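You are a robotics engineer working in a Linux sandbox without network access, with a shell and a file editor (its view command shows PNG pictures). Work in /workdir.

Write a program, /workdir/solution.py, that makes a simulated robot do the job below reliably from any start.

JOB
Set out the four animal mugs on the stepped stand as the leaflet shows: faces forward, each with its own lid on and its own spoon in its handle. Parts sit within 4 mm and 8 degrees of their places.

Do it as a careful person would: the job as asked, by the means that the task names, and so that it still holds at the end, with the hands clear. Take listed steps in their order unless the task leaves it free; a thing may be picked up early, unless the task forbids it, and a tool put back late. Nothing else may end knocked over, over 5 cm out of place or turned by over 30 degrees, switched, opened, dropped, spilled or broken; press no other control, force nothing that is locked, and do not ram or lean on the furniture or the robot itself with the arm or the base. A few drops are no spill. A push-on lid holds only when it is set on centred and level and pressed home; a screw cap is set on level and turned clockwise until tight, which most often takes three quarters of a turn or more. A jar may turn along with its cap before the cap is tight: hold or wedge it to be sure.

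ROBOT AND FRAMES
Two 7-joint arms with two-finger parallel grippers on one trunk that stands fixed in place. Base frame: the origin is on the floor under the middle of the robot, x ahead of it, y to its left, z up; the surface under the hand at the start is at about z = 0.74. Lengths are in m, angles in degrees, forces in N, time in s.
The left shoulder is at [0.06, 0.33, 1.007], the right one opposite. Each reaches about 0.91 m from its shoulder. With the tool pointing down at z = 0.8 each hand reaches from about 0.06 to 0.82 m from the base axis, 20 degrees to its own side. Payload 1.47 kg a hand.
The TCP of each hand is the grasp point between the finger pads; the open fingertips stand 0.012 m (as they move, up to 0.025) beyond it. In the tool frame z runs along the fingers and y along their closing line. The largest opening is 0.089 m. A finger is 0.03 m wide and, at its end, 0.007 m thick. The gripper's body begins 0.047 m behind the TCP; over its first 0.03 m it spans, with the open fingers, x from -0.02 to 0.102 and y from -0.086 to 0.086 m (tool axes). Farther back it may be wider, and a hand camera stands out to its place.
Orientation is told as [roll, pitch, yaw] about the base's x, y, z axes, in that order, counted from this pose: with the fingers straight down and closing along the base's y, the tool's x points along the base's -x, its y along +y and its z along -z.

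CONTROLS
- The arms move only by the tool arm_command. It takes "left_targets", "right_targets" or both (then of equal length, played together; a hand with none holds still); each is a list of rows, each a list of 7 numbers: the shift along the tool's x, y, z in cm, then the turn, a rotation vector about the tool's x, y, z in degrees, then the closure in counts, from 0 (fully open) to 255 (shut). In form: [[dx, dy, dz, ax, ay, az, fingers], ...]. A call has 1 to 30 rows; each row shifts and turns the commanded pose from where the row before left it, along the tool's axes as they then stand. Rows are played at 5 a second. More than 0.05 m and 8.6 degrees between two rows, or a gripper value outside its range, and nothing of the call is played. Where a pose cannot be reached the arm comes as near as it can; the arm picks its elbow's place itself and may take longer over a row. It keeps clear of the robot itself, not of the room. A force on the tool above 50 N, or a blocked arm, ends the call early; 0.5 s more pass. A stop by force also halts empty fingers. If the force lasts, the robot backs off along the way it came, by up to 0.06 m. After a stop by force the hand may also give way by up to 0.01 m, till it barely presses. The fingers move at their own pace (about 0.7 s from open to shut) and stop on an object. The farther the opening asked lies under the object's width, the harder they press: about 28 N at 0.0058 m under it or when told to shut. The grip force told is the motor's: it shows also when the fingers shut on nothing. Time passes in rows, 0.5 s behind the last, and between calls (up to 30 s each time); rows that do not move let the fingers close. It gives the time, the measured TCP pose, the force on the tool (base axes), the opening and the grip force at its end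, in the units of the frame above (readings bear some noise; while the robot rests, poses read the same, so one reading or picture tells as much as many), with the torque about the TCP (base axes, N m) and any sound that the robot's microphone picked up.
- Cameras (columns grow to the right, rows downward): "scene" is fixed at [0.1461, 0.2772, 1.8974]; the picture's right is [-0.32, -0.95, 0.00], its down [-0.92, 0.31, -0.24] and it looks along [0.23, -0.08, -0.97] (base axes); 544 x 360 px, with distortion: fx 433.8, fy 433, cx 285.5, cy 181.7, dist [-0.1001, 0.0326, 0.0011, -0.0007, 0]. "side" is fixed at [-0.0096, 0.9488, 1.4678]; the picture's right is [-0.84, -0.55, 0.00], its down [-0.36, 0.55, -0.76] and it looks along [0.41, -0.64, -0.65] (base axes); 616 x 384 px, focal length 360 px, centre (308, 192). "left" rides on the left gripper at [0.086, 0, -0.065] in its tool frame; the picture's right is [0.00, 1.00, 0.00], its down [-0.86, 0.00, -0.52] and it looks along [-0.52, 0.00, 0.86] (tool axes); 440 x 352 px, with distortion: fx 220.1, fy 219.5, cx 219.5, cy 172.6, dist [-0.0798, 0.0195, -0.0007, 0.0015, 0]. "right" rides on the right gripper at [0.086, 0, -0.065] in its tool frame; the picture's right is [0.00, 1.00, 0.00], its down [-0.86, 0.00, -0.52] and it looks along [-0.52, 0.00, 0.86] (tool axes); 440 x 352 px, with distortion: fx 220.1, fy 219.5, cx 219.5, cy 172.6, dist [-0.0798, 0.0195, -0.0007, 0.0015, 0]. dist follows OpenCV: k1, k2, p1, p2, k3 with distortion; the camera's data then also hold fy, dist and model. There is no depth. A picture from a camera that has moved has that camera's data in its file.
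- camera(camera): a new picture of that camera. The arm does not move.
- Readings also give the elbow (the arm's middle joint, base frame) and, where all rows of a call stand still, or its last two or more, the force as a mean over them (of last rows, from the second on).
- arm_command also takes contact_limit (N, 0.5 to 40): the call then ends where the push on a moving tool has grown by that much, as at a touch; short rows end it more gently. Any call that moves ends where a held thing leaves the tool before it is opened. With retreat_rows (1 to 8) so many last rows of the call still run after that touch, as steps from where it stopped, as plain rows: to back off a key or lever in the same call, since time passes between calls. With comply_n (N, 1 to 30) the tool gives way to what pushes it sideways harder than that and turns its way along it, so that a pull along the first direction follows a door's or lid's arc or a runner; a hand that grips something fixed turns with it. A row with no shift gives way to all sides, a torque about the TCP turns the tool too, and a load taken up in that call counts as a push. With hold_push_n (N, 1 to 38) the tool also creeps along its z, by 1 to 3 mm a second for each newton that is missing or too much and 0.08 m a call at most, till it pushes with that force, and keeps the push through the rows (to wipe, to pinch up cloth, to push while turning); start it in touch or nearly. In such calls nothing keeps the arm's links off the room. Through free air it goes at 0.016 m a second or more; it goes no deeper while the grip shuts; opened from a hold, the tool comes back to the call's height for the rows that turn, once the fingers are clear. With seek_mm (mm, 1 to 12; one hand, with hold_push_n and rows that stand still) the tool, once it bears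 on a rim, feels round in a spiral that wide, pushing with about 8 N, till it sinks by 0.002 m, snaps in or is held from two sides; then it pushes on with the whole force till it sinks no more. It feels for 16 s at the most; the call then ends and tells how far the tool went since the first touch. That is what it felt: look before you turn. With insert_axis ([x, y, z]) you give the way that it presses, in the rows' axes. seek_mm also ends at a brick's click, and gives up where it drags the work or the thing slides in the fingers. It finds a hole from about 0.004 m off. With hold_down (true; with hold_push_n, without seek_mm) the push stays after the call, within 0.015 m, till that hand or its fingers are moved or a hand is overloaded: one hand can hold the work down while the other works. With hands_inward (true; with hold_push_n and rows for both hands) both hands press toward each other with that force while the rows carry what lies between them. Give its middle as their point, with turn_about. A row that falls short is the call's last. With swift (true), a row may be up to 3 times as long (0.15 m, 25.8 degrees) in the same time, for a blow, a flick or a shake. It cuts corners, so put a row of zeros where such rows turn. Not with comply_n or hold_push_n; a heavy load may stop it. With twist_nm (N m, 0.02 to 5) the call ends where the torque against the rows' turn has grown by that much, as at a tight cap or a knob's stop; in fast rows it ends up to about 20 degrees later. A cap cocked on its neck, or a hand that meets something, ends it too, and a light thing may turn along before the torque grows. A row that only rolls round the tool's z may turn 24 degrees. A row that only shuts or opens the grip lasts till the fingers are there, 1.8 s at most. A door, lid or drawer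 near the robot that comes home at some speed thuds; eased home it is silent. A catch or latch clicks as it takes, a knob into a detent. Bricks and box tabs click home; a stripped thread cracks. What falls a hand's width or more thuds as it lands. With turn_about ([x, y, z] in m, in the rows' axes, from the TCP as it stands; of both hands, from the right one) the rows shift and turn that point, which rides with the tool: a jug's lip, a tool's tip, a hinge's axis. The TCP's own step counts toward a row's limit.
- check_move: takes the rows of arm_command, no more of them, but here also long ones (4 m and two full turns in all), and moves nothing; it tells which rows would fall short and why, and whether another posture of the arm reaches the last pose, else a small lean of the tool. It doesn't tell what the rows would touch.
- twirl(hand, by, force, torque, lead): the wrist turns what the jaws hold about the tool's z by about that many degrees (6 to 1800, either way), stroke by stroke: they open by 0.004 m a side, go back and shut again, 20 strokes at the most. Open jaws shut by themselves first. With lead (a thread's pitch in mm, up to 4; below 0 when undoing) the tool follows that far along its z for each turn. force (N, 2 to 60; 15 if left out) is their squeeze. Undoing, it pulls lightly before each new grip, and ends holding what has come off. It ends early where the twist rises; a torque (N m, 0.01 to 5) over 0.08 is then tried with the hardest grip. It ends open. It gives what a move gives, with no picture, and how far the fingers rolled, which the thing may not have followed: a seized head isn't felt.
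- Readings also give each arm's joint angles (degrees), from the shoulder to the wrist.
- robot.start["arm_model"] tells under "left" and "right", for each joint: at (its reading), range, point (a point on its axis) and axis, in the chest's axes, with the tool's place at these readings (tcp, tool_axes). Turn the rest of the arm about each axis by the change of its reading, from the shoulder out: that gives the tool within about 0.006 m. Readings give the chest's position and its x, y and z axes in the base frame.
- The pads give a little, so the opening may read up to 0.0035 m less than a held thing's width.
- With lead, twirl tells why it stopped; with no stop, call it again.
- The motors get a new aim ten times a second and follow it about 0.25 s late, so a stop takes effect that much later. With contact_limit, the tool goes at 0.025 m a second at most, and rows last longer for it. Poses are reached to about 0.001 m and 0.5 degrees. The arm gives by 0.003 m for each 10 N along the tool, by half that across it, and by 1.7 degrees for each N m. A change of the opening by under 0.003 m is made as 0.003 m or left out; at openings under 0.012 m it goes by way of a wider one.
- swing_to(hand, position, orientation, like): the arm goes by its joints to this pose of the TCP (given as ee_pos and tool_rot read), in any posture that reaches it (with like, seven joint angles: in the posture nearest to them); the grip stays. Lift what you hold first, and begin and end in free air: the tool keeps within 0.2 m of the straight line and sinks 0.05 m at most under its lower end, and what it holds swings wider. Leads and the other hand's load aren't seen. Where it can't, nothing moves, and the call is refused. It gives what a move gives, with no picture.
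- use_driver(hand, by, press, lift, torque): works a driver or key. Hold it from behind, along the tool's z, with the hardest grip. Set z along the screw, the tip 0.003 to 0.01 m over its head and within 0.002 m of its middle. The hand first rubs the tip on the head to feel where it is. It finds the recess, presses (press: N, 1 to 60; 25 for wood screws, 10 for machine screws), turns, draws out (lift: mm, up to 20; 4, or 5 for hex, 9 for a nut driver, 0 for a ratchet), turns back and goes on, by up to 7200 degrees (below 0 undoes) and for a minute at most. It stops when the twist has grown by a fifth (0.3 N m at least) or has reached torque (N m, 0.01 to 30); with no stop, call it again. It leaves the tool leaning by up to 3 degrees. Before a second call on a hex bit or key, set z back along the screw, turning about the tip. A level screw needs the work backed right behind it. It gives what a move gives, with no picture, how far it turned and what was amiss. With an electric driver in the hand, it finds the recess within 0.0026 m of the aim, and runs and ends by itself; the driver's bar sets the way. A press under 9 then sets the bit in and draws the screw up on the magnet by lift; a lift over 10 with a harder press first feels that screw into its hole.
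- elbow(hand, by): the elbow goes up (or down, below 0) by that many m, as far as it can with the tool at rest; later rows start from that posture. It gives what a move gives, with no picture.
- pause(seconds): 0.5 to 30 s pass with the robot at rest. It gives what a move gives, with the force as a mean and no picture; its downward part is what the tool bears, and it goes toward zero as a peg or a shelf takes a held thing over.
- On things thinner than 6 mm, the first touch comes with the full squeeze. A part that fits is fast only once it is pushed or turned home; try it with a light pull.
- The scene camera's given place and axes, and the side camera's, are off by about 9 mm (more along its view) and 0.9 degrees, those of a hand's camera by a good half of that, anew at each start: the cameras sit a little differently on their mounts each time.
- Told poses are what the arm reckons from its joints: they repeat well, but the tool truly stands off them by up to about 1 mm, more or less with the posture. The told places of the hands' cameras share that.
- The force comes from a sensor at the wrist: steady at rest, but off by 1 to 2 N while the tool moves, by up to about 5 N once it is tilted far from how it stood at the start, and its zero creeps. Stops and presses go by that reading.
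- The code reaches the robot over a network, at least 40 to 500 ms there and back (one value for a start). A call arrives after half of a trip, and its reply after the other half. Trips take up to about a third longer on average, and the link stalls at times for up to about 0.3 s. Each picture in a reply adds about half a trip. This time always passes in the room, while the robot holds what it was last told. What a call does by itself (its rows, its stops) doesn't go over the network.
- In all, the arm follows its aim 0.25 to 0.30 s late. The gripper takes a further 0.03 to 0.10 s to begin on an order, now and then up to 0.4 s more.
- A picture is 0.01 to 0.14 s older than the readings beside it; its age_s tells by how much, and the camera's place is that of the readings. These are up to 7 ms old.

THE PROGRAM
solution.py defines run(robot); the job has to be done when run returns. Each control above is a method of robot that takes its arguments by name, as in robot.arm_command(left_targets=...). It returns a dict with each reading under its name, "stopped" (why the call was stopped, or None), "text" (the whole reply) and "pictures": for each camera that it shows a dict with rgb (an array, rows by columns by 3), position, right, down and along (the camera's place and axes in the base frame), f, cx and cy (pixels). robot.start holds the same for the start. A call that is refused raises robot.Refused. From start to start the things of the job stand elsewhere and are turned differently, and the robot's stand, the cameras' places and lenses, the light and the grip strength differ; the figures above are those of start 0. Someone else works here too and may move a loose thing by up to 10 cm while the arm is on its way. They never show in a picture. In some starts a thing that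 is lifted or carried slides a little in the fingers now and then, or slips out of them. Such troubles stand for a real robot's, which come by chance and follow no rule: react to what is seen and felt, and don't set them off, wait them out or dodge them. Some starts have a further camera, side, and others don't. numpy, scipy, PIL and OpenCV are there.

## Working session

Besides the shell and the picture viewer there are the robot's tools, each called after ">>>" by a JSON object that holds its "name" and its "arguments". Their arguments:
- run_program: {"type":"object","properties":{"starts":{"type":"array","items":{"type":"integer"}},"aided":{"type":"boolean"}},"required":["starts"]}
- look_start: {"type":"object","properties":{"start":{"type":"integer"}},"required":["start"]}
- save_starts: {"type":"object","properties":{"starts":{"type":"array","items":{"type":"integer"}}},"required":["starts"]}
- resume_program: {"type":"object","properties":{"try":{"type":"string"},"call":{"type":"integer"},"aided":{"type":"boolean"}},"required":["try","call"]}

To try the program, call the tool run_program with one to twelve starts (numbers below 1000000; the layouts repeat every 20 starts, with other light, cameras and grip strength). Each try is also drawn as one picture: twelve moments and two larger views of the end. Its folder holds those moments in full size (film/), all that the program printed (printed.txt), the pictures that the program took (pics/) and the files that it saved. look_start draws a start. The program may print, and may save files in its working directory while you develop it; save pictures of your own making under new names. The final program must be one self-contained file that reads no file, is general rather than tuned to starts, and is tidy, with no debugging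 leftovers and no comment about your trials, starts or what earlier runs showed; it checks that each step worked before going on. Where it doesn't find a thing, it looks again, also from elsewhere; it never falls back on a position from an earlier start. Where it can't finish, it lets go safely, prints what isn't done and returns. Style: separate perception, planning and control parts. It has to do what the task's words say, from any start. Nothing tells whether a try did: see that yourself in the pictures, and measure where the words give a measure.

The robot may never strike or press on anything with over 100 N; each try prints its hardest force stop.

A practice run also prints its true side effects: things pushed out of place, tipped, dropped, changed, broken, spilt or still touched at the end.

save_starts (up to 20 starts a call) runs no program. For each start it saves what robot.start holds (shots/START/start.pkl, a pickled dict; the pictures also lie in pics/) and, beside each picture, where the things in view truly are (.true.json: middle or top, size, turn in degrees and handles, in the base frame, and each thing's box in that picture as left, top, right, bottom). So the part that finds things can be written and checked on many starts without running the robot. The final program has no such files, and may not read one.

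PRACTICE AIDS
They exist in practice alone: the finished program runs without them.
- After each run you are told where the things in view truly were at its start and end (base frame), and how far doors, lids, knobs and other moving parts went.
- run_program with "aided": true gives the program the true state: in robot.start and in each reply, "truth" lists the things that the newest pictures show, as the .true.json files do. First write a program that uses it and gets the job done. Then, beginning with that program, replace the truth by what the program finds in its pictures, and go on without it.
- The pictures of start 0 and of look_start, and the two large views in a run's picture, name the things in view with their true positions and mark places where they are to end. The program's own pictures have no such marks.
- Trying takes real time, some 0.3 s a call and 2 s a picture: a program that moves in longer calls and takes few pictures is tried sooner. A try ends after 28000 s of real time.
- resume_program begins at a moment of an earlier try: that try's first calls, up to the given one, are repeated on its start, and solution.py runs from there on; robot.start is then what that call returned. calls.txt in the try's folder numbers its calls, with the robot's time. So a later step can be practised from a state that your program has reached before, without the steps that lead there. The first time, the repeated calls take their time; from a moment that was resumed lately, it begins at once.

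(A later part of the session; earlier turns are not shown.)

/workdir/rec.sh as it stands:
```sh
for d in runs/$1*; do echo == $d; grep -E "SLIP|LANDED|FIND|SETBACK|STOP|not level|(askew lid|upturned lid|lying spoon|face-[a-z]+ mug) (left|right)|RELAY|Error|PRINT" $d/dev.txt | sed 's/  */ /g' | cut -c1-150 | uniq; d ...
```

```bash
cd /workdir && sed -n 330,944p src/b_perception.py
```

```text
    unknowns = list(doubts) + list(cameras)
    anchors = [thing.pose @ shift(*pivot) for thing in doubts] + [camera.mount for camera in cameras]
    stiffness = np.concatenate(list(doubts.values()) + [MOUNT_PLAY] * len(cameras)) ** -2.0
    state = np.zeros((len(unknowns), 6))
    for reach in reaches:
        matches = []
        for view, thing in itertools.product(views, doubts):
            points, normals = outline(view, thing, others)
            if len(points) > 5:
                pixels = view.project(carry(thing.pose, points))
                offsets, strengths = view.edges(pixels, normals, reach)
                matches.append((view, thing, points, normals, (pixels * normals).sum(1) + offsets,
                                ramp(strengths, 0.02, 0.15)))
        for _ in range(5):
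            normal, pull = np.diag(stiffness), -stiffness * state.ravel()
            for view, thing, points, normals, targets, weights in matches:
                to_camera = inverse(view.pose) @ thing.pose
                seen = carry(to_camera, points)
                errors = (view.pixels(seen) * normals).sum(1) - targets
                slopes = np.c_[normals, -(normals * seen[:, :2]).sum(1) / seen[:, 2]] * view.focal / seen[:, 2:]
                own = slopes @ to_camera[:3, :3]
                rates = np.zeros((len(points), len(unknowns), 6))
                rates[:, unknowns.index(thing)] = np.c_[own, np.cross(points - pivot, own)]
                if view.camera in cameras:
                    rates[:, unknowns.index(view.camera)] = -np.c_[slopes, np.cross(seen, slopes)]
                rates = rates.reshape(len(points), -1)
                weighted = rates.T * weights / (1 + (errors / (0.35 * reach)) ** 2)
                normal += weighted @ rates
                pull -= weighted @ errors
            state += np.linalg.solve(normal, pull).reshape(-1, 6)
            for unknown, anchor, step in zip(unknowns, anchors, state):
                if unknown in cameras:
                    unknown.mount = anchor @ nudge(step)
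                else:
                    unknown.pose = anchor @ nudge(step) @ shift(*-pivot)


# --- Finding things by their tints -------------------------------------------

def disc(x, y, z, radius):
    return np.vstack([circle(x, y, z, radius * share, count) for share, count in ((0.35, 5), (0.7, 10), (1, 15))])


def strip(x, y, z):
    """Points on a level patch over the given spans."""
    return grid(*(np.linspace(low, high, 1 + int((high - low) / 0.008)) for low, high in (x, y)), [z])


def tint_of(kind, animal):
    """The tint that a part is known by; a thin grey spoon takes on much of the wood's colour."""
    return "pale" if animal == "koala" and kind.endswith("spoon") else animal


def template_of(kind, animal):
    """What a thing looks like: level groups of points, each with a tint and its weight for or against."""
    if kind == "mug":
        return [(animal, 0.5, circle(0, 0, MUG_HEIGHT, 0.035, 32)), (animal, 0.3, circle(0, 0, 0.04, 0.037, 32)),
                (animal, 0.4, circle(TUBE_X, 0, TUBE_TOP, 0.006, 8)), ("pale", 0.4, disc(0, 0, MUG_HEIGHT, 0.024)),
                (animal, -0.4, disc(0, 0, MUG_HEIGHT, 0.024)), (animal, -0.6, circle(0, 0, 0.06, 0.058, 32)[3:-2])]
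    if kind in ("face-up mug", "face-down mug"):
        x, _, z = carry(FALLEN[kind][1], np.array([TUBE_X, 0, 0]))
        return [(animal, 0.9, strip((-0.033, 0.033), (-0.033, 0.024), MUG_RADIUS)),
                (animal, 0.4, strip((x, x), (-0.02, 0.028), z)),
                (animal, -0.3, strip((1.4 * x, 1.4 * x), (-0.03, 0.03), z)),
                (animal, -0.5, strip((-0.9 * x, -0.9 * x), (-0.03, 0.03), MUG_RADIUS)),
                (animal, -0.5, grid(np.arange(-0.03, 0.031, 0.01), (-0.06, 0.06), [MUG_RADIUS]))]
    if kind == "lid":
        return [(animal, 1.0, disc(0, 0, 0.013, 0.033)), (animal, -1.0, circle(0, 0, LID_EDGE, 0.048, 32))]
    tint = tint_of(kind, animal)
    if kind == "lying spoon":
        return [(tint, 0.7, strip((0, 0), (-0.05, 0.02), 0.004)), (tint, 0.6, disc(0, 0.036, 0.004, 0.009)),
                (tint, -0.9, grid((-0.014, 0.014), np.arange(-0.05, 0.02, 0.008), [0.004])),
                (tint, -0.6, circle(0, 0.036, 0.004, 0.026, 16))]
    if kind == "spoon":
        return ([(tint, 0.2, np.array([[0, 0, z]])) for z in (0.045, 0.06, 0.075, 0.087, 0.1)]
                + [(tint, -0.4, circle(0, 0, z, 0.022, 12)) for z in (0.06, 0.087)])
    if kind == "stand":
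        (x, y), (low, high) = STAND_HALF, STEP_EDGES
        around = strip((-x - 0.02, x + 0.02), (-y - 0.02, y + 0.02), 0.04)
        return ([(animal, 0.3, circle(*RINGS[animal], 0.039, 32)) for animal in ANIMALS if animal != "koala"]
                + [("pale", 0.5, strip((-x, x), (0, y), high)), ("pale", 0.5, strip((-x, x), (-y, 0), low)),
                   ("pale", -1.0, around[(np.abs(around[:, :2]) > (x + 0.008, y + 0.008)).any(1)])])
    if kind == "leaflet":
        half, slope = LEAFLET_SIZE[0] / 2, np.tan(LEAFLET_LEAN)
        return ([("pale", 0.25, strip((-half, half), (slope * z,) * 2, z)) for z in (0.006, 0.04, 0.1, 0.16)]
                + [("pale", -0.8, strip((-half, half), (-0.025, -0.008), 0))]
                + [("pale", -0.4, strip(span, (0, 0.02), 0.015))
                   for span in ((-half - 0.03, -half - 0.008), (half + 0.008, half + 0.03))])
    label = 0.1  # the carton's label
    return ([("pale", 0.34, strip((-label, label), (0, 0), z)) for z in (0.02, 0.04, 0.06)]
            + [("pale", -0.7, strip((-label, label), (0.01, 0.05), CARTON_SIZE[2])),
               ("pale", -0.5, strip((-label, label), (-0.03, -0.01), 0))]
            + [("pale", -0.3, strip((x, x + 0.016), (0, 0), 0.04)) for x in (-0.13, 0.114)])


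class Chart:
    """A plan of the table, or of the part around a spot, on which the views' tints are laid level by level."""
    CELL = 0.004
    REACH = (0.1, -0.6), (1.1, 1.0)  # the corners of the area in front of the robot

    def __init__(self, views, around=None, masked=()):
        low, high = self.REACH if around is None else (around - 0.22, around + 0.22)
        self.views, self.low = views, np.array(low)
        self.size = tuple(int(n) for n in (np.array(high) - low) / self.CELL)
        self.spots = self.low + self.CELL * np.indices(self.size).T
        self.weights = [view.legible * ~view.silhouette(masked, 2) for view in views]
        self.layers = {}

    def layer(self, tint, height):
        if (tint, height) not in self.layers:
            cells = np.array([[self.CELL, 0, self.low[0]], [0, self.CELL, self.low[1]], [0, 0, 1]])
            total = 0
            for view, weight in zip(self.views, self.weights):
                homography = view.level(height) @ cells
                ahead = np.indices(self.size).T @ homography[2, :2] + homography[2, 2] > 0.03
                weighted = np.dstack([view.tints[tint] * weight, weight])
                total += ahead[..., None] * cv2.warpPerspective(weighted, homography, self.size,
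                                                                flags=cv2.INTER_LINEAR | cv2.WARP_INVERSE_MAP)
            self.layers[tint, height] = total[..., 0] / np.maximum(total[..., 1], 0.5)
        return self.layers[tint, height]

    def gather(self, layer, points, yaw):
        """For each spot, the layer's mean over the points as they lie around that spot."""
        cells = np.round(carry(turn(z=yaw), points)[:, :2] / self.CELL).astype(int)
        half = np.abs(cells).max()
        kernel = np.zeros((2 * half + 1,) * 2, np.float32)
        np.add.at(kernel, (half + cells[:, 1], half + cells[:, 0]), 1 / len(cells))
        return cv2.filter2D(layer, -1, kernel, borderType=cv2.BORDER_CONSTANT)

    def scores(self, template, yaws, level=TABLE):
        """How well a template matches, for each yaw and spot."""
        return np.array([sum(weight * self.gather(self.layer(tint, level + points[0, 2]), points, yaw)
                             for tint, weight, points in template) for yaw in yaws])

    def peaks(self, scores, yaws, count, level=TABLE, allowed=None):
        """The best few poses, well apart from each other, with their scores."""
        best, found = scores.max(0), []
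        if allowed is not None:
            best[~allowed] = -np.inf
        for _ in range(count):
            row, column = np.unravel_index(best.argmax(), best.shape)
            if best[row, column] > 0:
                spot = self.spots[row, column]
                found.append((best[row, column], upright(*spot, level, yaws[scores[:, row, column].argmax()])))
                best[np.linalg.norm(self.spots - spot, axis=2) < 0.03] = -np.inf
        return found


# --- Finding a part that has come to rest at any angle -----------------------

# Half of a part's cross-section, from its foot to its top: radius, height and whether the next stretch is glazed.
PROFILES = {"lid": [(0, 0, False), (PLUG_RADIUS, 0, False), (PLUG_RADIUS, PLUG_HEIGHT, True),
                    (LID_RADIUS, PLUG_HEIGHT, True), (LID_RADIUS, LID_EDGE, True), (KNOB_RADIUS, 0.018, True),
                    (KNOB_RADIUS, KNOB_TOP, True), (0, KNOB_TOP, True)]}


def patches_of(kind):
    """A part's round body as small patches: their middles, their outward areas, and which of them are glazed."""
    middles, areas, glazed = [], [], []
    for (r0, z0, own), (r1, z1, _) in zip(PROFILES[kind], PROFILES[kind][1:]):
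        rings = 1 + int(np.hypot(r1 - r0, z1 - z0) / 0.011)
        for share in (np.arange(rings) + 0.5) / rings:
            radius = r0 + share * (r1 - r0)
            around = circle(0, 0, 0, 1, 4 + int(radius / 0.002))
            middles.append(around * radius + (z0 + share * (z1 - z0)) * UP)
            areas.append((around * (z1 - z0) - (r1 - r0) * UP) * 2 * np.pi * radius / rings / len(around))
            glazed += [own] * len(around)
    return np.vstack(middles), np.vstack(areas), np.array(glazed)


def evidence(view, part, others, against):
    """Maps of how much each pixel speaks for a part's glaze, and for its pale side; a wrong tint counts against."""
    rings = [Thing("ring", pose=t.pose @ shift(*RINGS[part.animal])) for t in others if t.kind == "stand"]
    alike = [t for t in others if t.animal == part.animal or (part.animal, t.sort) == ("koala", "mug")]
    weight = ~view.silhouette(rings + alike, 1) * (1 - 0.6 * view.silhouette(t for t in others if t.kind == "leaflet"))
    tint, pale = view.tints[tint_of(part.kind, part.animal)], view.tints["pale"]
    bare = ~view.silhouette([t for t in others if t.animal], 1)  # elsewhere the part may be hidden
    maps = [tint * weight - against * (1 - tint) * bare, (0.3 * pale - against * (1 - pale)) * bare]
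    return np.dstack(maps).astype(np.float32) * view.legible[..., None]


def likely_poses(views, part, others, middle, tribes=24, size=100):
    """Poses around a middle in which a part's round body covers its tint well, the best first.

    Each is the best of a tribe of random poses that starts out with another attitude and is bred by selection.
    """
    points, areas, glazed = patches_of(part.sort)
    maps, random = [evidence(view, part, others, 0.8) for view in views], np.random.default_rng(0)
    spots = middle + random.normal(0, 0.016, (tribes * size, 3))
    spiral = np.c_[np.arccos(np.linspace(0.96, -0.96, tribes)), 137.5 * DEG * np.arange(tribes)]
    turns = Rotation.from_euler("xz", spiral.repeat(size, 0))
    for play in 0.75 ** np.arange(8):
        turns = turns * Rotation.from_rotvec(random.normal(0, 0.15 * play, spots.shape))
        spots = spots + random.normal(0, 0.008 * play, spots.shape)
        poses = np.tile(np.eye(4), (len(spots), 1, 1))
        poses[:, :3, :3], poses[:, :3, 3] = turns.as_matrix(), spots - turns.apply(points.mean(0))
        placed = carry(poses, points)
        scores = -0.2 * len(views) * np.abs(clearance(placed[:, ::3], others)).clip(0.005)  # it rests on something
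        for view, image in zip(views, maps):
            facing = np.maximum(turns.inv().apply(unit(view.pose[:3, 3] - spots)) @ areas.T, 0)
            seen = sample(cv2.GaussianBlur(image, (0, 0), 1 + 4 * play), view.project(placed))
            scores += (facing * np.where(glazed, seen[..., 0], seen[..., 1])).sum(1)
        ranks = np.argsort(-scores.reshape(tribes, size)) + size * np.arange(tribes)[:, None]
        parents = ranks[:, np.arange(size) % 8].ravel()
        spots, turns = spots[parents], turns[parents]
    return poses[sorted(ranks[:, 0], key=lambda best: -scores[best])]


def lid_kind_at(pose):
    """The kind of thing that a lid at a pose is, by how it can be taken, and that thing's pose."""
    tilt = tilt_of(pose)
    if tilt < 4 * DEG and abs(pose[2, 3] - TABLE) < 0.003:
        return "lid", upright(*pose[:2, 3], TABLE, yaw_of(pose))
    if tilt < 120 * DEG:
        return "askew lid", pose
    return "upturned lid", pose @ turn(z=np.arctan2(pose[2, 0], -pose[2, 1])) @ inverse(LID_LAID)


# --- Which side of a lid is its front ----------------------------------------

# The marks on the front of the ears: how far they stand out, their half width and half height,
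# and how they differ from the glaze in the logarithms of red, green and blue.
MARKS = {"frog": (0.0052, 0.003, 0.004, (0, -1.6, 0)), "bunny": (0.004, 0.003, 0.004, (0, 1.4, 1.4)),
         "fox": (0.0045, 0.003, 0.004, (0, 0, 1.0)), "koala": (0.0061, 0.001, 0.003, (2.0, 2.0, 2.0))}
UNSEEN_MARKS = 0.55  # between a front's strength and a back's


def mark_strengths(view, lid, others):
    """How clearly each ear in sight bears a mark on the side that is turned to the camera; 1 is clear."""
    depth, width, height, contrast = MARKS[lid.animal]
    side = np.sign(carry(inverse(lid.pose), view.pose[:3, 3])[1])
    middle, flanks = grid((-0.3, 0.3), [0], (-0.4, 0, 0.4)), grid((-1.6, 1.6), [0], (-0.4, 0, 0.4))
    patches = grid(np.linspace(-0.0008, 0.0008, 5), [0], (-0.001, 0, 0.001))[:, None] + np.vstack(
        [middle, flanks]) * (width, 0, height)
    strengths = []
    for x in (-0.0284, 0.0284):
        points = carry(lid.pose, (patches + (x, side * depth, 0.022)).reshape(-1, 3))
        pixels = view.project(points).reshape(len(patches), -1, 2)
        if sample(view.free, pixels).min() > 0.99 and not hidden_by(
                [t for t in others if t is not lid], points, view.pose[:3, 3], -0.001).any():
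            shade = np.log(sample(view.rgb, pixels) + 4) @ contrast
            strengths.append((shade[:, :6].mean(1) - shade[:, 6:].mean(1)).max())
    return strengths


# --- Keeping the world up to date --------------------------------------------

def glaze_share(views, part, others):
    """The share of the part's visible surface that has its own tint."""
    own = seen = 0
    for view in views:
        eye = view.pose[:3, 3]
        ahead = [t for t in others if t is not part and (t.kind, part.kind) != ("stand", "mug")
                 and np.linalg.norm(t.pose[:3, 3] - eye) < np.linalg.norm(part.pose[:3, 3] - eye) + 0.02]
< truncated lines 255-370 >
...      self.world.move(mug, mouth.pose)

    def measure_nudge(self, views, mug, spoon):
        """Corrects the pose of a mug that a spoon may have turned or shifted on its way in."""
        self.register(views, mug)
        handle, others = Thing("filled handle", mug.animal, mug.pose), self.world.known([mug, spoon])
        align(views, handle, others, spread(0.004, 0.001)[:, None] * mug.pose[:3, 0], range(-8, 9))
        fit(views, {handle: NUDGED}, others)
        self.world.move(mug, handle.pose)

    def measure_knock(self, views, mug):
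        """Corrects the pose of a mug, along with what it bears, if distant views show it clearly off its place."""
        self.register(views, mug)
        believed, group, others = mug.pose, [mug, *self.world.riders(mug)], self.world.known()
        offsets, found = grid(spread(0.009, 0.001), spread(0.009, 0.001), [0]), []
        for angle in range(-12, 13, 2):
            self.world.move(mug, believed @ turn(z=angle * DEG))
            scores = sum(edge_scores(views, thing, others, offsets) for thing in group)
            found.append((scores.max(), shift(*offsets[scores.argmax()]) @ mug.pose))
        seen = max(found, key=lambda pair: pair[0])[1]
        distance, angle = apart(seen, believed)
        self.world.move(mug, seen if distance > 0.0025 or angle > 3 * DEG else believed)

    def recognise(self, views, thing):
        """Whether the thing is still there; one that stands bare and free is measured too."""
        if thing.kind in ("spoon", "stand") or (thing.kind == "mug" and self.world.riders(thing)):
            return self.shows(views, thing)
        return self.measure(views, thing)

    def fit_held(self, view, part, tool, span=0.005):
        """Fits a held part around its believed pose; a mug or a lid is sought up to a span across the pads."""
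        others, pivot = self.world.known(), carry(inverse(part.pose), tool[:3, 3])
        if part.kind in ("mug", "lid"):
            offsets = grid(spread(span, 0.001), spread(0.001, 0.001), spread(0.016, 0.001)) @ tool[:3, :3].T
            align([view], part, others, offsets, range(-9, 10, 3))
            fit([view], {part: HELD}, others, reaches=(5, 4, 3, 2, 1.5), pivot=pivot)
        else:
            doubts = HELD_EDGE_ON if part.kind == "spoon" else HELD
            fit([view], {part: doubts}, others, reaches=(4, 3, 2, 1.5), pivot=pivot)

    def measure_held(self, view, part, tool):
        """Corrects the pose of a held part, which may have slid between the pads, a mug as far as their ends."""
        found = [(self.LEAST_MATCH[part.kind], part.pose)]
        for slid, span in ((0, 0.005), (0.017, 0.015))[:2 if part.kind == "mug" else 1]:
            part.pose = shift(*(slid * tool[:3, 2])) @ found[0][1]
            self.fit_held(view, part, tool, span)
            if part.kind == "mug" and self.turn_to_handle([view], part):
                self.fit_held(view, part, tool)
            found.append((self.match([view], part), part.pose))
            if found[-1][0] > 0.48:
                break
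        part.pose = max(found, key=lambda pair: pair[0])[1]

    def choose(self, views, thing, peaks, span=0.01):
        """Gives the thing the pose, out of those that its tints suggest, that fits best, if any does; and its merit."""
        found = [(self.LEAST_MERIT.get(thing.kind, 0.3), None)]
        turns = range(0, 180, 4) if thing.kind == "lid" else range(-12, 13, 2)
        peaks = sorted(peaks, key=lambda peak: -peak[0])[:6]
        for score, thing.pose in peaks:
            if score > 0.6 * peaks[0][0]:
                match = self.refine(views, thing, STANDING, span, turns)
                if match > 0.6 * self.LEAST_MATCH.get(thing.kind, 0) and (
                        not thing.animal or self.shows(best_views(views, thing, 5), thing)):
                    found.append((np.sqrt(match * min(score, 1)), thing.pose))
        merit, thing.pose = max(found, key=lambda pair: pair[0])
        return 0.0 if thing.pose is None else merit

    def on_table(self, chart, margin):
        mask = np.zeros(chart.spots.shape[:2], np.uint8)
        cv2.fillConvexPoly(mask, ((self.table - chart.low) / chart.CELL).round().astype(np.int32), 1)
        return cv2.distanceTransform(mask, cv2.DIST_L2, 3) * chart.CELL > margin

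    def room(self, chart, thing, level, gap=0.022):
        """The spots within the arms' reach where a thing could rest at a level without being inside another."""
        points, others = np.insert(chart.spots, 2, level, axis=2)[:, :, None], self.world.known([thing])
        near = np.linalg.norm(points[..., :2] - self.world.shoulders[:, :2], axis=3).min(2) < ARM_REACH
        borne = self.on_table(chart, 0.01) if level == TABLE else clearance(points, others, table=False) < 0.003
        return near & borne & (clearance(points + 0.03 * UP, others, table=False) > gap)

    def find_table(self, views):
        chart = Chart(views)
        wood = cv2.morphologyEx((chart.layer("wood", TABLE) > 0.5).astype(np.uint8), cv2.MORPH_OPEN, np.ones((3, 3)))
        joined = cv2.morphologyEx(wood, cv2.MORPH_CLOSE, np.ones((9, 9)))
        count, labels, sizes, _ = cv2.connectedComponentsWithStats(joined)
        if count < 2:
            raise Setback("the table is not in sight")
        top = chart.spots[labels == 1 + np.argmax(sizes[1:, cv2.CC_STAT_AREA])]
        self.table = cv2.boxPoints(cv2.minAreaRect(top.astype(np.float32)))

    def find_stand(self, views):
        """Finds the stand, and by it roughly how cameras sit that are not calibrated yet."""
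        stand, chart, yaws = self.world.stand, Chart(views), np.arange(0, 360, 4) * DEG
        cameras = [camera for camera in self.cameras.values() if not camera.calibrated]
        for _, stand.pose in chart.peaks(chart.scores(template_of("stand", None), yaws), yaws, 1,
                                         allowed=self.on_table(chart, 0.08)):
            fit(views, {stand: STANDING}, cameras=cameras, reaches=(10, 8, 6, 4, 3, 2))
            if self.match(views, stand) < 0.25:
                stand.pose = None
                for camera in cameras:
                    camera.mount = np.eye(4)

    def find_backdrop(self, views, thing):
        """Finds the leaflet or the carton, which the hands have to keep clear of."""
        chart = Chart(views, masked=self.world.known())
        scores = chart.scores(template_of(thing.kind, None), self.FACING_ROBOT)
        self.choose(views, thing, chart.peaks(scores, self.FACING_ROBOT, 2, allowed=self.on_table(chart, 0.06)))

    def find_part(self, views, part, spot=None):
        """Finds a mug or a lid, anywhere or around a spot; gives the merit of its pose. A lid may be on its mug."""
        mug, lid = (self.world.part(kind, part.animal) for kind in ("mug", "lid"))
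        chart = Chart(views, spot)
        rests = [(level, self.room(chart, part, level)) for level in (TABLE, TABLE + LOW_STEP, TABLE + HIGH_STEP)]
        if part is lid and mug.pose is not None:
            rests.append((mug.pose[2, 3] + LID_SEAT, np.linalg.norm(chart.spots - mug.pose[:2, 3], axis=2) < 0.008))
        elif part is lid and spot is not None:
            rests += [(level + LID_SEAT, room) for level, room in rests]
        template, yaws = template_of(part.kind, part.animal), np.arange(0, 1 if part is lid else 360, 10) * DEG
        peaks = [peak for level, room in rests if room.any()
                 for peak in chart.peaks(chart.scores(template, yaws, level), yaws, 4, level, room)]
        if part is mug and lid.pose is not None and lid.pose[2, 3] > TABLE + HIGH_STEP + 0.001:
            peaks = [(1.0, lid.pose @ shift(z=-LID_SEAT) @ turn(z=yaw * DEG)) for yaw in (0, 180, -24, 24, 156, 204)]
        return self.choose(views, part, peaks)

    def find_spoons(self, views):
        """Finds the block by its row of spoons, and which spoon stands where in it."""
        block, spoons = self.world.block, [t for t in self.world.missing() if t.kind == "spoon"]
        chart = Chart(views, masked=self.world.known([block]))
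        singles = [chart.scores(template_of("spoon", p.animal), [0], TABLE + SOCKET_FLOOR)[0] for p in spoons]
        sockets = grid(SOCKETS, [0], [0])

        def seating(pose):
            """For a block at a pose: each spoon, the socket that suits it best, and how well."""
            cells = (carry(pose, sockets)[None, :, :2] - chart.low) / chart.CELL
            fits = np.array([sample(cv2.dilate(single, np.ones((3, 3))), cells)[0] for single in singles]).clip(0)
            return [(spoons[i], SOCKETS[j], fits[i, j]) for i, j in zip(*linear_sum_assignment(-np.sqrt(fits)))]

        if block.pose is None:
            any_spoon = np.sqrt(np.max(singles, axis=0).clip(0))
            scores = np.array([chart.gather(any_spoon, sockets, yaw) for yaw in self.FACING_ROBOT])
            peaks = [(np.mean([np.sqrt(seat[2]) for seat in seating(pose)]) ** 2, pose) for _, pose in chart.peaks(
                scores, self.FACING_ROBOT, 12, allowed=self.room(chart, block, TABLE))]
            if not self.choose(views, block, peaks, span=0.006):
                return
        for spoon, socket, score in seating(block.pose):
            spoon.pose = block.pose @ shift(socket, 0, SOCKET_FLOOR) @ turn(x=SPOON_LEAN)
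            if score < 0.12 or not self.shows(views, spoon):
                spoon.pose = None

    def find_in_handles(self, views, spoon):
        for spoon.pose in self.world.empty_handles():
            if self.match(views, spoon, 0.002) > 2 * self.LEAST_MATCH["spoon"] and self.shows(views, spoon):
                return
        spoon.pose = None

    def find_lying_spoon(self, views, spoon, spot):
        chart, yaws = Chart(views, spot, masked=self.world.known()), np.arange(0, 360, 10) * DEG
        scores = chart.scores(template_of(spoon.kind, spoon.animal), yaws)
        peaks = chart.peaks(scores, yaws, 4, allowed=self.room(chart, spoon, TABLE, 0.004))
        merit = self.choose(views, spoon, peaks)
        if merit and not self.shows_spoon(views, spoon):
            spoon.pose = None
        return merit

    def find_fallen(self, views, sorts=PART_KINDS, spot=None):
        """Finds missing mugs and spoons of the given sorts that have fallen over, anywhere or around a spot."""
        for part in [thing for thing in self.world.missing() if thing.kind in {"mug", "spoon"} & set(sorts)]:
            found, find = [], self.find_lying_spoon if part.kind == "spoon" else self.find_part
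            for lying in (self.world.part(kind, part.animal) for kind in FALLEN if FALLEN[kind][0] == part.kind):
                found.append((find(views, lying, spot), lying, lying.pose))
                lying.pose = None
            _, lying, lying.pose = max(found, key=lambda option: option[0])

    def hiding_places(self, views, part, count=4):
        """The places on the table, or on the things on it, with most of a part's tint that nothing explains."""
        chart, others = Chart([]), self.world.known()
        spots = chart.spots[::2, ::2][self.on_table(chart, 0)[::2, ::2]]
        places = np.array([np.insert(spots, 2, TABLE + z, axis=1) for z in np.arange(0.012, 0.17, 0.008)])
        gaps, found = clearance(places[:, :, None], others), []
        scores = ((gaps > 0.004) & (gaps < 0.035)) * sum(
            sample(cv2.GaussianBlur(evidence(view, part, others, 0.25)[..., 0], (0, 0), 8), view.project(places))
            for view in views)
        while len(found) < count and scores.max() > 0.1:
            found.append(places[np.unravel_index(scores.argmax(), scores.shape)])
            scores[np.linalg.norm(places - found[-1], axis=2) < 0.065] = 0
        return found

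    def find_loose_lid(self, views, lid, middle):
        """Finds a lid at any angle in close views of a place; tells whether it is there."""
        others, offsets = self.world.known(), grid(*[spread(0.01, 0.002)] * 3)
        found = []
        for start in [*likely_poses(views, lid, others, middle)[:16], shift(*(middle - 0.012 * UP))]:
            body = Thing("earless lid", lid.animal, start)
            align(views, body, others, offsets, [0])
            fit(views, {body: LOOSE}, others, reaches=(6, 5, 4, 3, 2, 1.5))
            found.append((self.match(views, body), body.pose))
            if found[-1][0] > 0.45:
                break
        whole = Thing("askew lid", lid.animal, max(found, key=lambda pair: pair[0])[1])
        align(views, whole, others, np.zeros((1, 3)), range(0, 180, 6))
        fit(views, {whole: LOOSE}, others)
        crown = Thing("crown", lid.animal, whole.pose)  # this tells a lid from the rim of a mug
        if self.match(views, whole) + self.match(views, crown) < 0.52 or glaze_share(views, whole, others) < 0.15:
            return False
        kind, pose = lid_kind_at(whole.pose)
        self.world.part(kind, lid.animal).pose = pose
        return True

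    def lies_level(self, views, lid):
        loose = Thing("askew lid", lid.animal, lid.pose)
        fit(best_views(views, lid, 5), {loose: LOOSE}, self.world.known([lid]), reaches=(5, 4, 3, 2, 1.5))
        return tilt_of(loose.pose) < 5 * DEG and abs((loose.pose - lid.pose)[2, 3]) < 0.0035

    def find_missing(self, views, spot=None):
        """Looks in the views for whatever has no known place, anywhere or around a spot."""
        world = self.world
        if self.table is None:
            self.find_table(views)
        if world.stand.pose is None:
            self.find_stand(views)
        for thing in (world.leaflet, world.carton):
            if thing.pose is None:
                self.find_backdrop(views, thing)
        for kind, animal in itertools.product(("lid", "mug"), ("frog", "bunny", "fox", "koala")):
            part = world.part(kind, animal)
            if part in world.missing() and self.find_part(views, part, spot) and kind == "lid":
                if self.cameras["left"].calibrated and not self.lies_level(views, part):
                    part.pose = None
        for thing in world.missing():
            if thing.kind == "spoon" and world.block.pose is not None:
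                self.find_in_handles(views, thing)
        if any(thing.kind == "spoon" for thing in world.missing()):
            self.find_spoons(views)

    def calibrate(self, views):
        """Fits the cameras' mounts together with the things that have clear edges, and drops what does not fit."""
        world = self.world
        things = [t for t in world.known() if t.kind in ("stand", "mug", "lid")]
        fit(views, {t: STANDING for t in things}, world.known(), list(self.cameras.values()),
            reaches=(5, 3, 2, 1.5, 1.5))
        for camera in self.cameras.values():
            camera.calibrated = True
        for thing in things:
            if thing.animal and not self.shows(best_views(views, thing, 5), thing):
                thing.pose = None
        if world.block.pose is not None:
            self.measure(views, world.block)
```

```bash
cd /workdir && sed -n 578,702p src/b_perception.py
```

```text
    """The share of the part's visible surface that has its own tint."""
    own = seen = 0
    for view in views:
        eye = view.pose[:3, 3]
        ahead = [t for t in others if t is not part and (t.kind, part.kind) != ("stand", "mug")
                 and np.linalg.norm(t.pose[:3, 3] - eye) < np.linalg.norm(part.pose[:3, 3] - eye) + 0.02]
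        hollow = [carry(inverse(view.pose) @ part.pose, circle(0, 0, MUG_HEIGHT, MUG_BORE, 24))] * (part.kind == "mug")
        weights = view.legible * (view.silhouette([part]) & ~view.silhouette(ahead) & ~view.cover(hollow))
        own, seen = own + (weights * view.tints[tint_of(part.kind, part.animal)]).sum(), seen + weights.sum()
    return (own + 10) / (seen + 20)


def handle_merit(views, mug, others, angle=0.0, span=0.001):
    """How well edges and tint bear out a handle at an angle from the believed one; None if that is out of sight."""
    handle = Thing("handle", mug.animal, mug.pose @ turn(z=angle))
    others = [t for t in others if t is not mug] + [Thing("body", mug.animal, mug.pose)]
    views = [view for view in views if len(outline(view, handle, others)[0]) > 30]
    rim, own, seen = carry(handle.pose, circle(TUBE_X, 0, TUBE_TOP, (TUBE_RADIUS + TUBE_BORE) / 2, 12)), 0, 4
    for view in views:
        pixels = view.project(rim)[None]
        weights = sample(view.legible, pixels)[0] * ~hidden_by(others, rim, view.pose[:3, 3], 0)
        own, seen = own + weights @ sample(view.tints[mug.animal], pixels)[0], seen + weights.sum()
    offsets = grid(spread(span, 0.001), spread(span, 0.001), [0])
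    return edge_scores(views, handle, others, offsets).max() + 0.3 * own / seen if views else None


def best_views(views, thing, count):
    """The views that show most of the thing."""
    sizes = [len(outline(view, thing)[0]) for view in views]
    return [views[i] for i in np.argsort(sizes)[::-1][:count] if sizes[i] > 10]


class Perception:
    """Finds and measures the things of a world in views."""
    FACING_ROBOT = np.arange(-134, -45, 2) * DEG
    LEAST_MATCH = {"mug": 0.33, "face-up mug": 0.33, "face-down mug": 0.33, "handle": 0.22, "lid": 0.28,
                   "spoon": 0.12, "lying spoon": 0.25, "stand": 0.4, "block": 0.21, **dict.fromkeys(LOOSE_LIDS, 0.3)}
    LEAST_MERIT = {"lying spoon": 0.4, "block": 0.2}  # of edges and tints together

    def __init__(self, world):
        self.world = world
        self.cameras = {"left": Camera(), "right": Camera()}
        self.table = None  # its outline

    def match(self, views, thing, span=0.0):
        """How well the pictures' edges bear the thing out, within a span of its pose: 0 by chance, 1 at best."""
        offsets = grid(spread(span, 0.001), spread(span, 0.001), [0])
        return edge_scores(views, thing, self.world.known(), offsets).max()

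    def shows(self, views, thing):
        """Whether the thing, or a mug or lid on it, is seen where it is believed to be."""
        if thing.kind == "spoon":
            return self.shows_spoon(views, thing)
        if thing.kind == "mug" and self.lacks_handle(views, thing):
            return False
        return self.match(views, thing, 0.003) > self.LEAST_MATCH[thing.kind] or any(
            self.shows(views, rider) for rider in self.world.riders(thing) if rider.kind != "spoon")

    def shows_spoon(self, views, spoon):
        """Whether one of the views shows both a spoon's edges and its tint; a pale tint needs clearer edges."""
        least = max(self.LEAST_MATCH[spoon.kind], 0.22 * (tint_of(spoon.kind, spoon.animal) == "pale"))
        return any(self.match([view], spoon, 0.003) > least and glaze_share([view], spoon, self.world.known()) > 0.27
                   for view in views)

    def lacks_handle(self, views, mug):
        """Whether the views that show the place of a mug's handle well enough show no handle there."""
        merits = [handle_merit([view], mug, self.world.known(), span=0.002) for view in views]
        return max((merit for merit in merits if merit is not None), default=1.0) < self.LEAST_MATCH["handle"]

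    def turn_to_handle(self, views, mug):
        """Turns a mug about its axis if its handle clearly shows at another side; tells whether it did."""
        others, angles = self.world.known(), np.arange(3, 360, 3) * DEG
        least = 0.2 + max(handle_merit(views, mug, others) or 0, 0.15)
        if least > 0.75:
            return False
        merits = [handle_merit(views, mug, others, angle) or 0 for angle in angles]
        if max(merits) > least:
            mug.pose = mug.pose @ turn(z=angles[np.argmax(merits)])
        return max(merits) > least

    def belies(self, view, thing):
        """Whether a view shows enough of a thing's place to tell that it is not there."""
        return len(outline(view, thing, self.world.known())[0]) > 40 and self.match([view], thing, 0.003) < 0.16

    def refine(self, views, thing, doubts, span, turns):
        """Fits a standing thing within a span of its believed pose, turned by one of the turns; gives its match."""
        views, others = best_views(views, thing, 5), self.world.known()
        if not views:
            return 0.0
        step = max(0.001, min(apart(view.pose, thing.pose)[0] / view.focal for view in views))
        offsets = grid(*(spread(min(span, 3 * doubt), step) for doubt in doubts[:2]), [0]) @ thing.pose[:3, :3].T
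        if thing.kind == "lid":
            align(views, thing, others, offsets, [0], doubts[0])
            fit(views, {thing: UNTURNED}, others, reaches=(2,))
            offsets = np.zeros((1, 3))
        align(views, thing, others, offsets, turns if doubts[5] > DEG else [0], doubts[0])
        fit(views, {thing: PROPPED if thing.kind in LOOSE_LIDS else doubts}, others)
        return self.match(views, thing)

    def register(self, views, thing):
        """For a thing on display, shifts the display to where the views show the stand: their errors then cancel."""
        if self.world.on_display(thing):
            self.measure(views, self.world.stand, UNTURNED)

    def measure(self, views, thing, doubts=STANDING):
        """Corrects the pose of a standing thing; tells whether it is there."""
        self.register(views, thing)
        before = thing.pose
        self.refine(views, thing, doubts, 0.006, range(-12, 13, 3))
        if thing.kind == "mug" and doubts is STANDING and self.turn_to_handle(best_views(views, thing, 3), thing):
            self.refine(views, thing, doubts, 0.003, range(-3, 4))
        found, after, thing.pose = self.shows(views, thing), thing.pose, before
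        if found:
            self.world.move(thing, after)
        return found

    def measure_mouth(self, view, mug):
        """Corrects the place of a mug by its handle's mouth, which a lid does not hide."""
        self.register([view], mug)
        mouth = Thing("mouth", mug.animal, mug.pose)
        fit([view], {mouth: UNTURNED}, self.world.known([mug]), reaches=(3, 2, 1.5, 1.5))
        self.world.move(mug, mouth.pose)

    def measure_nudge(self, views, mug, spoon):
        """Corrects the pose of a mug that a spoon may have turned or shifted on its way in."""
```

```bash
cd /workdir && for d in runs/*/; do if [ -f $d/dev.txt ] && ! grep -q "^SLIP" $d/dev.txt; then grep -H -A9 -E "STOP [0-9]+ [a-z]+_mug:move/set_down.*left the tool" $d/dev.txt | grep -E "STOP|FIND_AGAIN" | sed 's/  */ /g; s/runs\///; s/\/\/dev.txt//' | cut -c1-150; fi; done | head -40
```

```text
022_start316: STOP 81 frog_mug:move/set_down stopped in row 2 (left hand): the held thing left the tool; the commanded pose is now the measured one
022_start316- n95 p21 FIND_AGAIN frog mug d[-20.5 -0.8 -0. -0. -0. -1.9] err[ 0. 0.5 -0. -0.2]
023_start333: STOP 146 fox_mug:move/set_down stopped in row 4 (left hand): the held thing left the tool; the commanded pose is now the measured one
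023_start333- n159 p36 FIND_AGAIN fox mug d[-25.1 24.1 0. 0. -0. -9.3] err[ 0.1 1.3 -0. 0.1]
024_start336: STOP 81 frog_mug:move/set_down stopped in row 2 (left hand): the held thing left the tool; the commanded pose is now the measured one
024_start336- n95 p21 FIND_AGAIN frog mug d[-1.4 -1.4 -0. -0. -0. -0.2] err[ -0.5 0.6 -0. -16.5]
024_start338: STOP 142 koala_mug:move/set_down stopped in row 3 (left hand): the held thing left the tool; the commanded pose is now the measured one
024_start338- n155 p35 FIND_AGAIN koala mug d[-26. 17.9 -0. 0. 0. 9.3] err[-1.1 1.8 -0. -0.2]
024_start342: STOP 82 frog_mug:move/set_down stopped (left hand): the held thing left the tool; the commanded pose is now the measured one
025_start342: STOP 421 fox_mug:move/set_down stopped (left hand): the held thing left the tool; the commanded pose is now the measured one
025_start342- n434 p88 FIND_AGAIN fox mug NOT FOUND
028_start359: STOP 123 koala_mug:move/set_down stopped (left hand): the held thing left the tool; the commanded pose is now the measured one
028_start359- n136 p31 FIND_AGAIN koala mug d[-23.7 12.2 -0. 0. 0. 1.4] err[ 0.1 -1.1 -0. -0.5]
029_start365: STOP 104 bunny_mug:move/set_down stopped (left hand): the held thing left the tool; the commanded pose is now the measured one
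029_start365- n118 p26 FIND_AGAIN bunny mug d[ 69.7 -3.3 -0. 0. -0. -52.1] err[ 0.3 -0.1 0. 0.6]
029_start376: STOP 82 frog_mug:move/set_down stopped (left hand): the held thing left the tool; the commanded pose is now the measured one
029_start376- n96 p21 FIND_AGAIN frog mug d[ 3.5 1.6 -0. -0. -0. -58.1] err[-1.7 0.2 0. 0.8]
039_start401: STOP 83 frog_mug:move/set_down stopped (left hand): the held thing left the tool; the commanded pose is now the measured one
039_start401- n96 p21 FIND_AGAIN frog mug d[-16.5 66.2 0. 0. 0. -14.6] err[ 1.1 0.5 -0. 0.5]
039_start401: STOP 127 bunny_mug:move/set_down stopped (left hand): the held thing left the tool; the commanded pose is now the measured one
039_start401- n141 p30 FIND_AGAIN bunny mug d[-9. 0.8 0. 0. -0. 13.5] err[ 0.8 -1.5 0. 0.9]
```

```bash
cd /workdir && for d in runs/02[3-9]*/ runs/03[1-7]*/; do if [ -f $d/dev.txt ] && ! grep -q "^SLIP" $d/dev.txt; then grep -h "SETBACK move" $d/dev.txt; fi; done | sed -E 's/.*: the //; s/(frog|bunny|koala|fox) //; s/(left|right) //g' | cut -c1-80 | sort | uniq -c | sort -rn | head; echo; for d in runs/04[0-3]*/; do echo $(basename $d) $(grep -c "SETBACK" $d/dev.txt) $(grep -h PRINT $d/dev.txt | head -2 | cut -c1-70); done; echo; grep -n -E "SLIP|LANDED|FIND_AGAIN|choose koala" runs/043_start435/dev.txt | head -24 | cut -c1-170
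```

```text
     58 mug is not where it was
     20 lid is not where it was
     15 fingers did not come around the lid
      8 spoon is not where it was
      7 lid does not go into its seat
      6 fingers did not come around the mug
      3 fingers did not come around the lying spoon
      2 lying spoon is not where it was
      2 fingers did not come around the face-up mug
      1 upturned lid is not where it was

040_start400 0 PRINT All parts are in their places.
040_start402 57 PRINT Not in place: the bunny lid (no way to take the bunny lid)
040_start403 146 PRINT Not in place: the frog lid (no way to take the frog askew lid)
040_start413 14 PRINT All parts are in their places.
041_start401 35 PRINT All parts are in their places.
041_start402 3 PRINT All parts are in their places.
041_start405 1 PRINT All parts are in their places.
041_start406 39 PRINT Not in place: the fox lid (not found)
041_start407 2 PRINT All parts are in their places.
042_start401 3 PRINT All parts are in their places.
042_start406 16 PRINT All parts are in their places.
043_start420 7 PRINT All parts are in their places.
043_start423 4 PRINT All parts are in their places.
043_start426 221 PRINT Not in place: the bunny mug (no way to take the bunny face-down PRINT Not in place: the koala mug (no way to take the koala face-up mu
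043_start429 85 PRINT Not in place: the fox mug (the fox face-up mug was not as expect
043_start432 108 PRINT Not in place: the koala mug (the koala face-down mug was not as
043_start435 96 PRINT Not in place: the bunny mug (the fingers did not come around the PRINT Not in place: the koala mug (not found)

6:  n41 p9 choose koala lid [1.0, 0.39, 0.29] m0.49
10:  n41 p9 choose koala mug [1.02, 0.74, 0.73] m0.58
37:SLIP bunny mug n108 p24 [342.  310.1 897.1]
44:  n124 p26 FIND_AGAIN bunny mug OTHER WAY UP
45:LANDED [('bunny mug', [0.37, 0.478, 0.776], 180)]
50:  n138 p30 FIND_AGAIN bunny face-up mug d[-2.9  4.5 -0.  -0.  -0.  -5. ] dc[  1.3 -19.   -6.8] dh[  4.9 -49.5 -21.5] tilt180
55:  n152 p34 FIND_AGAIN bunny face-up mug d[-1.7 -0.1 -0.  -0.  -0.  -0.5] dc[ -0.3 -18.9  -6.8] dh[  3.2 -49.8 -21.5] tilt180
60:  n167 p38 FIND_AGAIN bunny face-up mug d[ 0.  -0.3 -0.  -0.  -0.  -1.6] dc[ -0.4 -19.7  -6.8] dh[  3.  -51.7 -21.5] tilt180
65:  n182 p42 FIND_AGAIN bunny face-up mug d[ 0.6  0.  -0.  -0.  -0.  -0.8] dc[  0.1 -20.   -6.8] dh[  3.5 -52.7 -21.5] tilt180
70:  n197 p46 FIND_AGAIN bunny face-up mug d[-0.3  0.1 -0.  -0.  -0.   3.7] dc[  0.1 -18.9  -6.8] dh[  3.7 -48.8 -21.5] tilt180
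74:SLIP koala mug n210 p48 [434.6 469.7 927.2]
77:  n225 p50 choose koala mug [0.86, 0.77, 0.76] none
79:  n225 p50 choose koala face-up mug [0.61, 0.57, 0.57] none
80:  n225 p50 choose koala face-down mug [0.63, 0.58, 0.54] m0.34
81:  n225 p50 FIND_AGAIN koala mug OTHER WAY UP
82:LANDED [('koala mug', [0.435, 0.491, 0.776], 0)]
89:  n240 p54 FIND_AGAIN koala face-down mug d[ 1.3 -0.   0.   0.  -0.   1.9] dc[  46.9 -371.6   17.2] dh[  43.  -375.3   -9.5] tilt0
96:  n255 p58 FIND_AGAIN koala face-down mug d[-0.2 -0.2  0.  -0.  -0.  -0.3] dc[  46.8 -371.4   17.2] dh[  43.1 -375.2   -9.5] tilt0
103:  n270 p62 FIND_AGAIN koala face-down mug d[ 0.3  0.2 -0.  -0.  -0.   0.2] dc[  46.9 -371.7   17.2] dh[  43.2 -375.5   -9.5] tilt0
110:  n285 p66 FIND_AGAIN koala face-down mug d[-0.7  0.   0.   0.  -0.   0.3] dc[  47.  -371.1   17.2] dh[  43.  -374.8   -9.5] tilt0
117:  n300 p70 FIND_AGAIN koala face-down mug d[ 0.9  0.1  0.  -0.  -0.  -1. ] dc[  47.2 -372.    17.2] dh[  43.9 -375.9   -9.5] tilt0
132:  n337 p79 FIND_AGAIN bunny face-up mug OTHER WAY UP
162:  n394 p92 FIND_AGAIN koala face-down mug d[-0.3 -0.4 -0.  -0.  -0.  -0.1] dc[  46.  -371.6   17.2] dh[  42.7 -375.5   -9.5] tilt0
169:  n409 p96 FIND_AGAIN koala face-down mug d[-0.2  0.4 -0.  -0.   0.   0. ] dc[  46.3 -371.5   17.2] dh[  43.1 -375.4   -9.5] tilt0
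```

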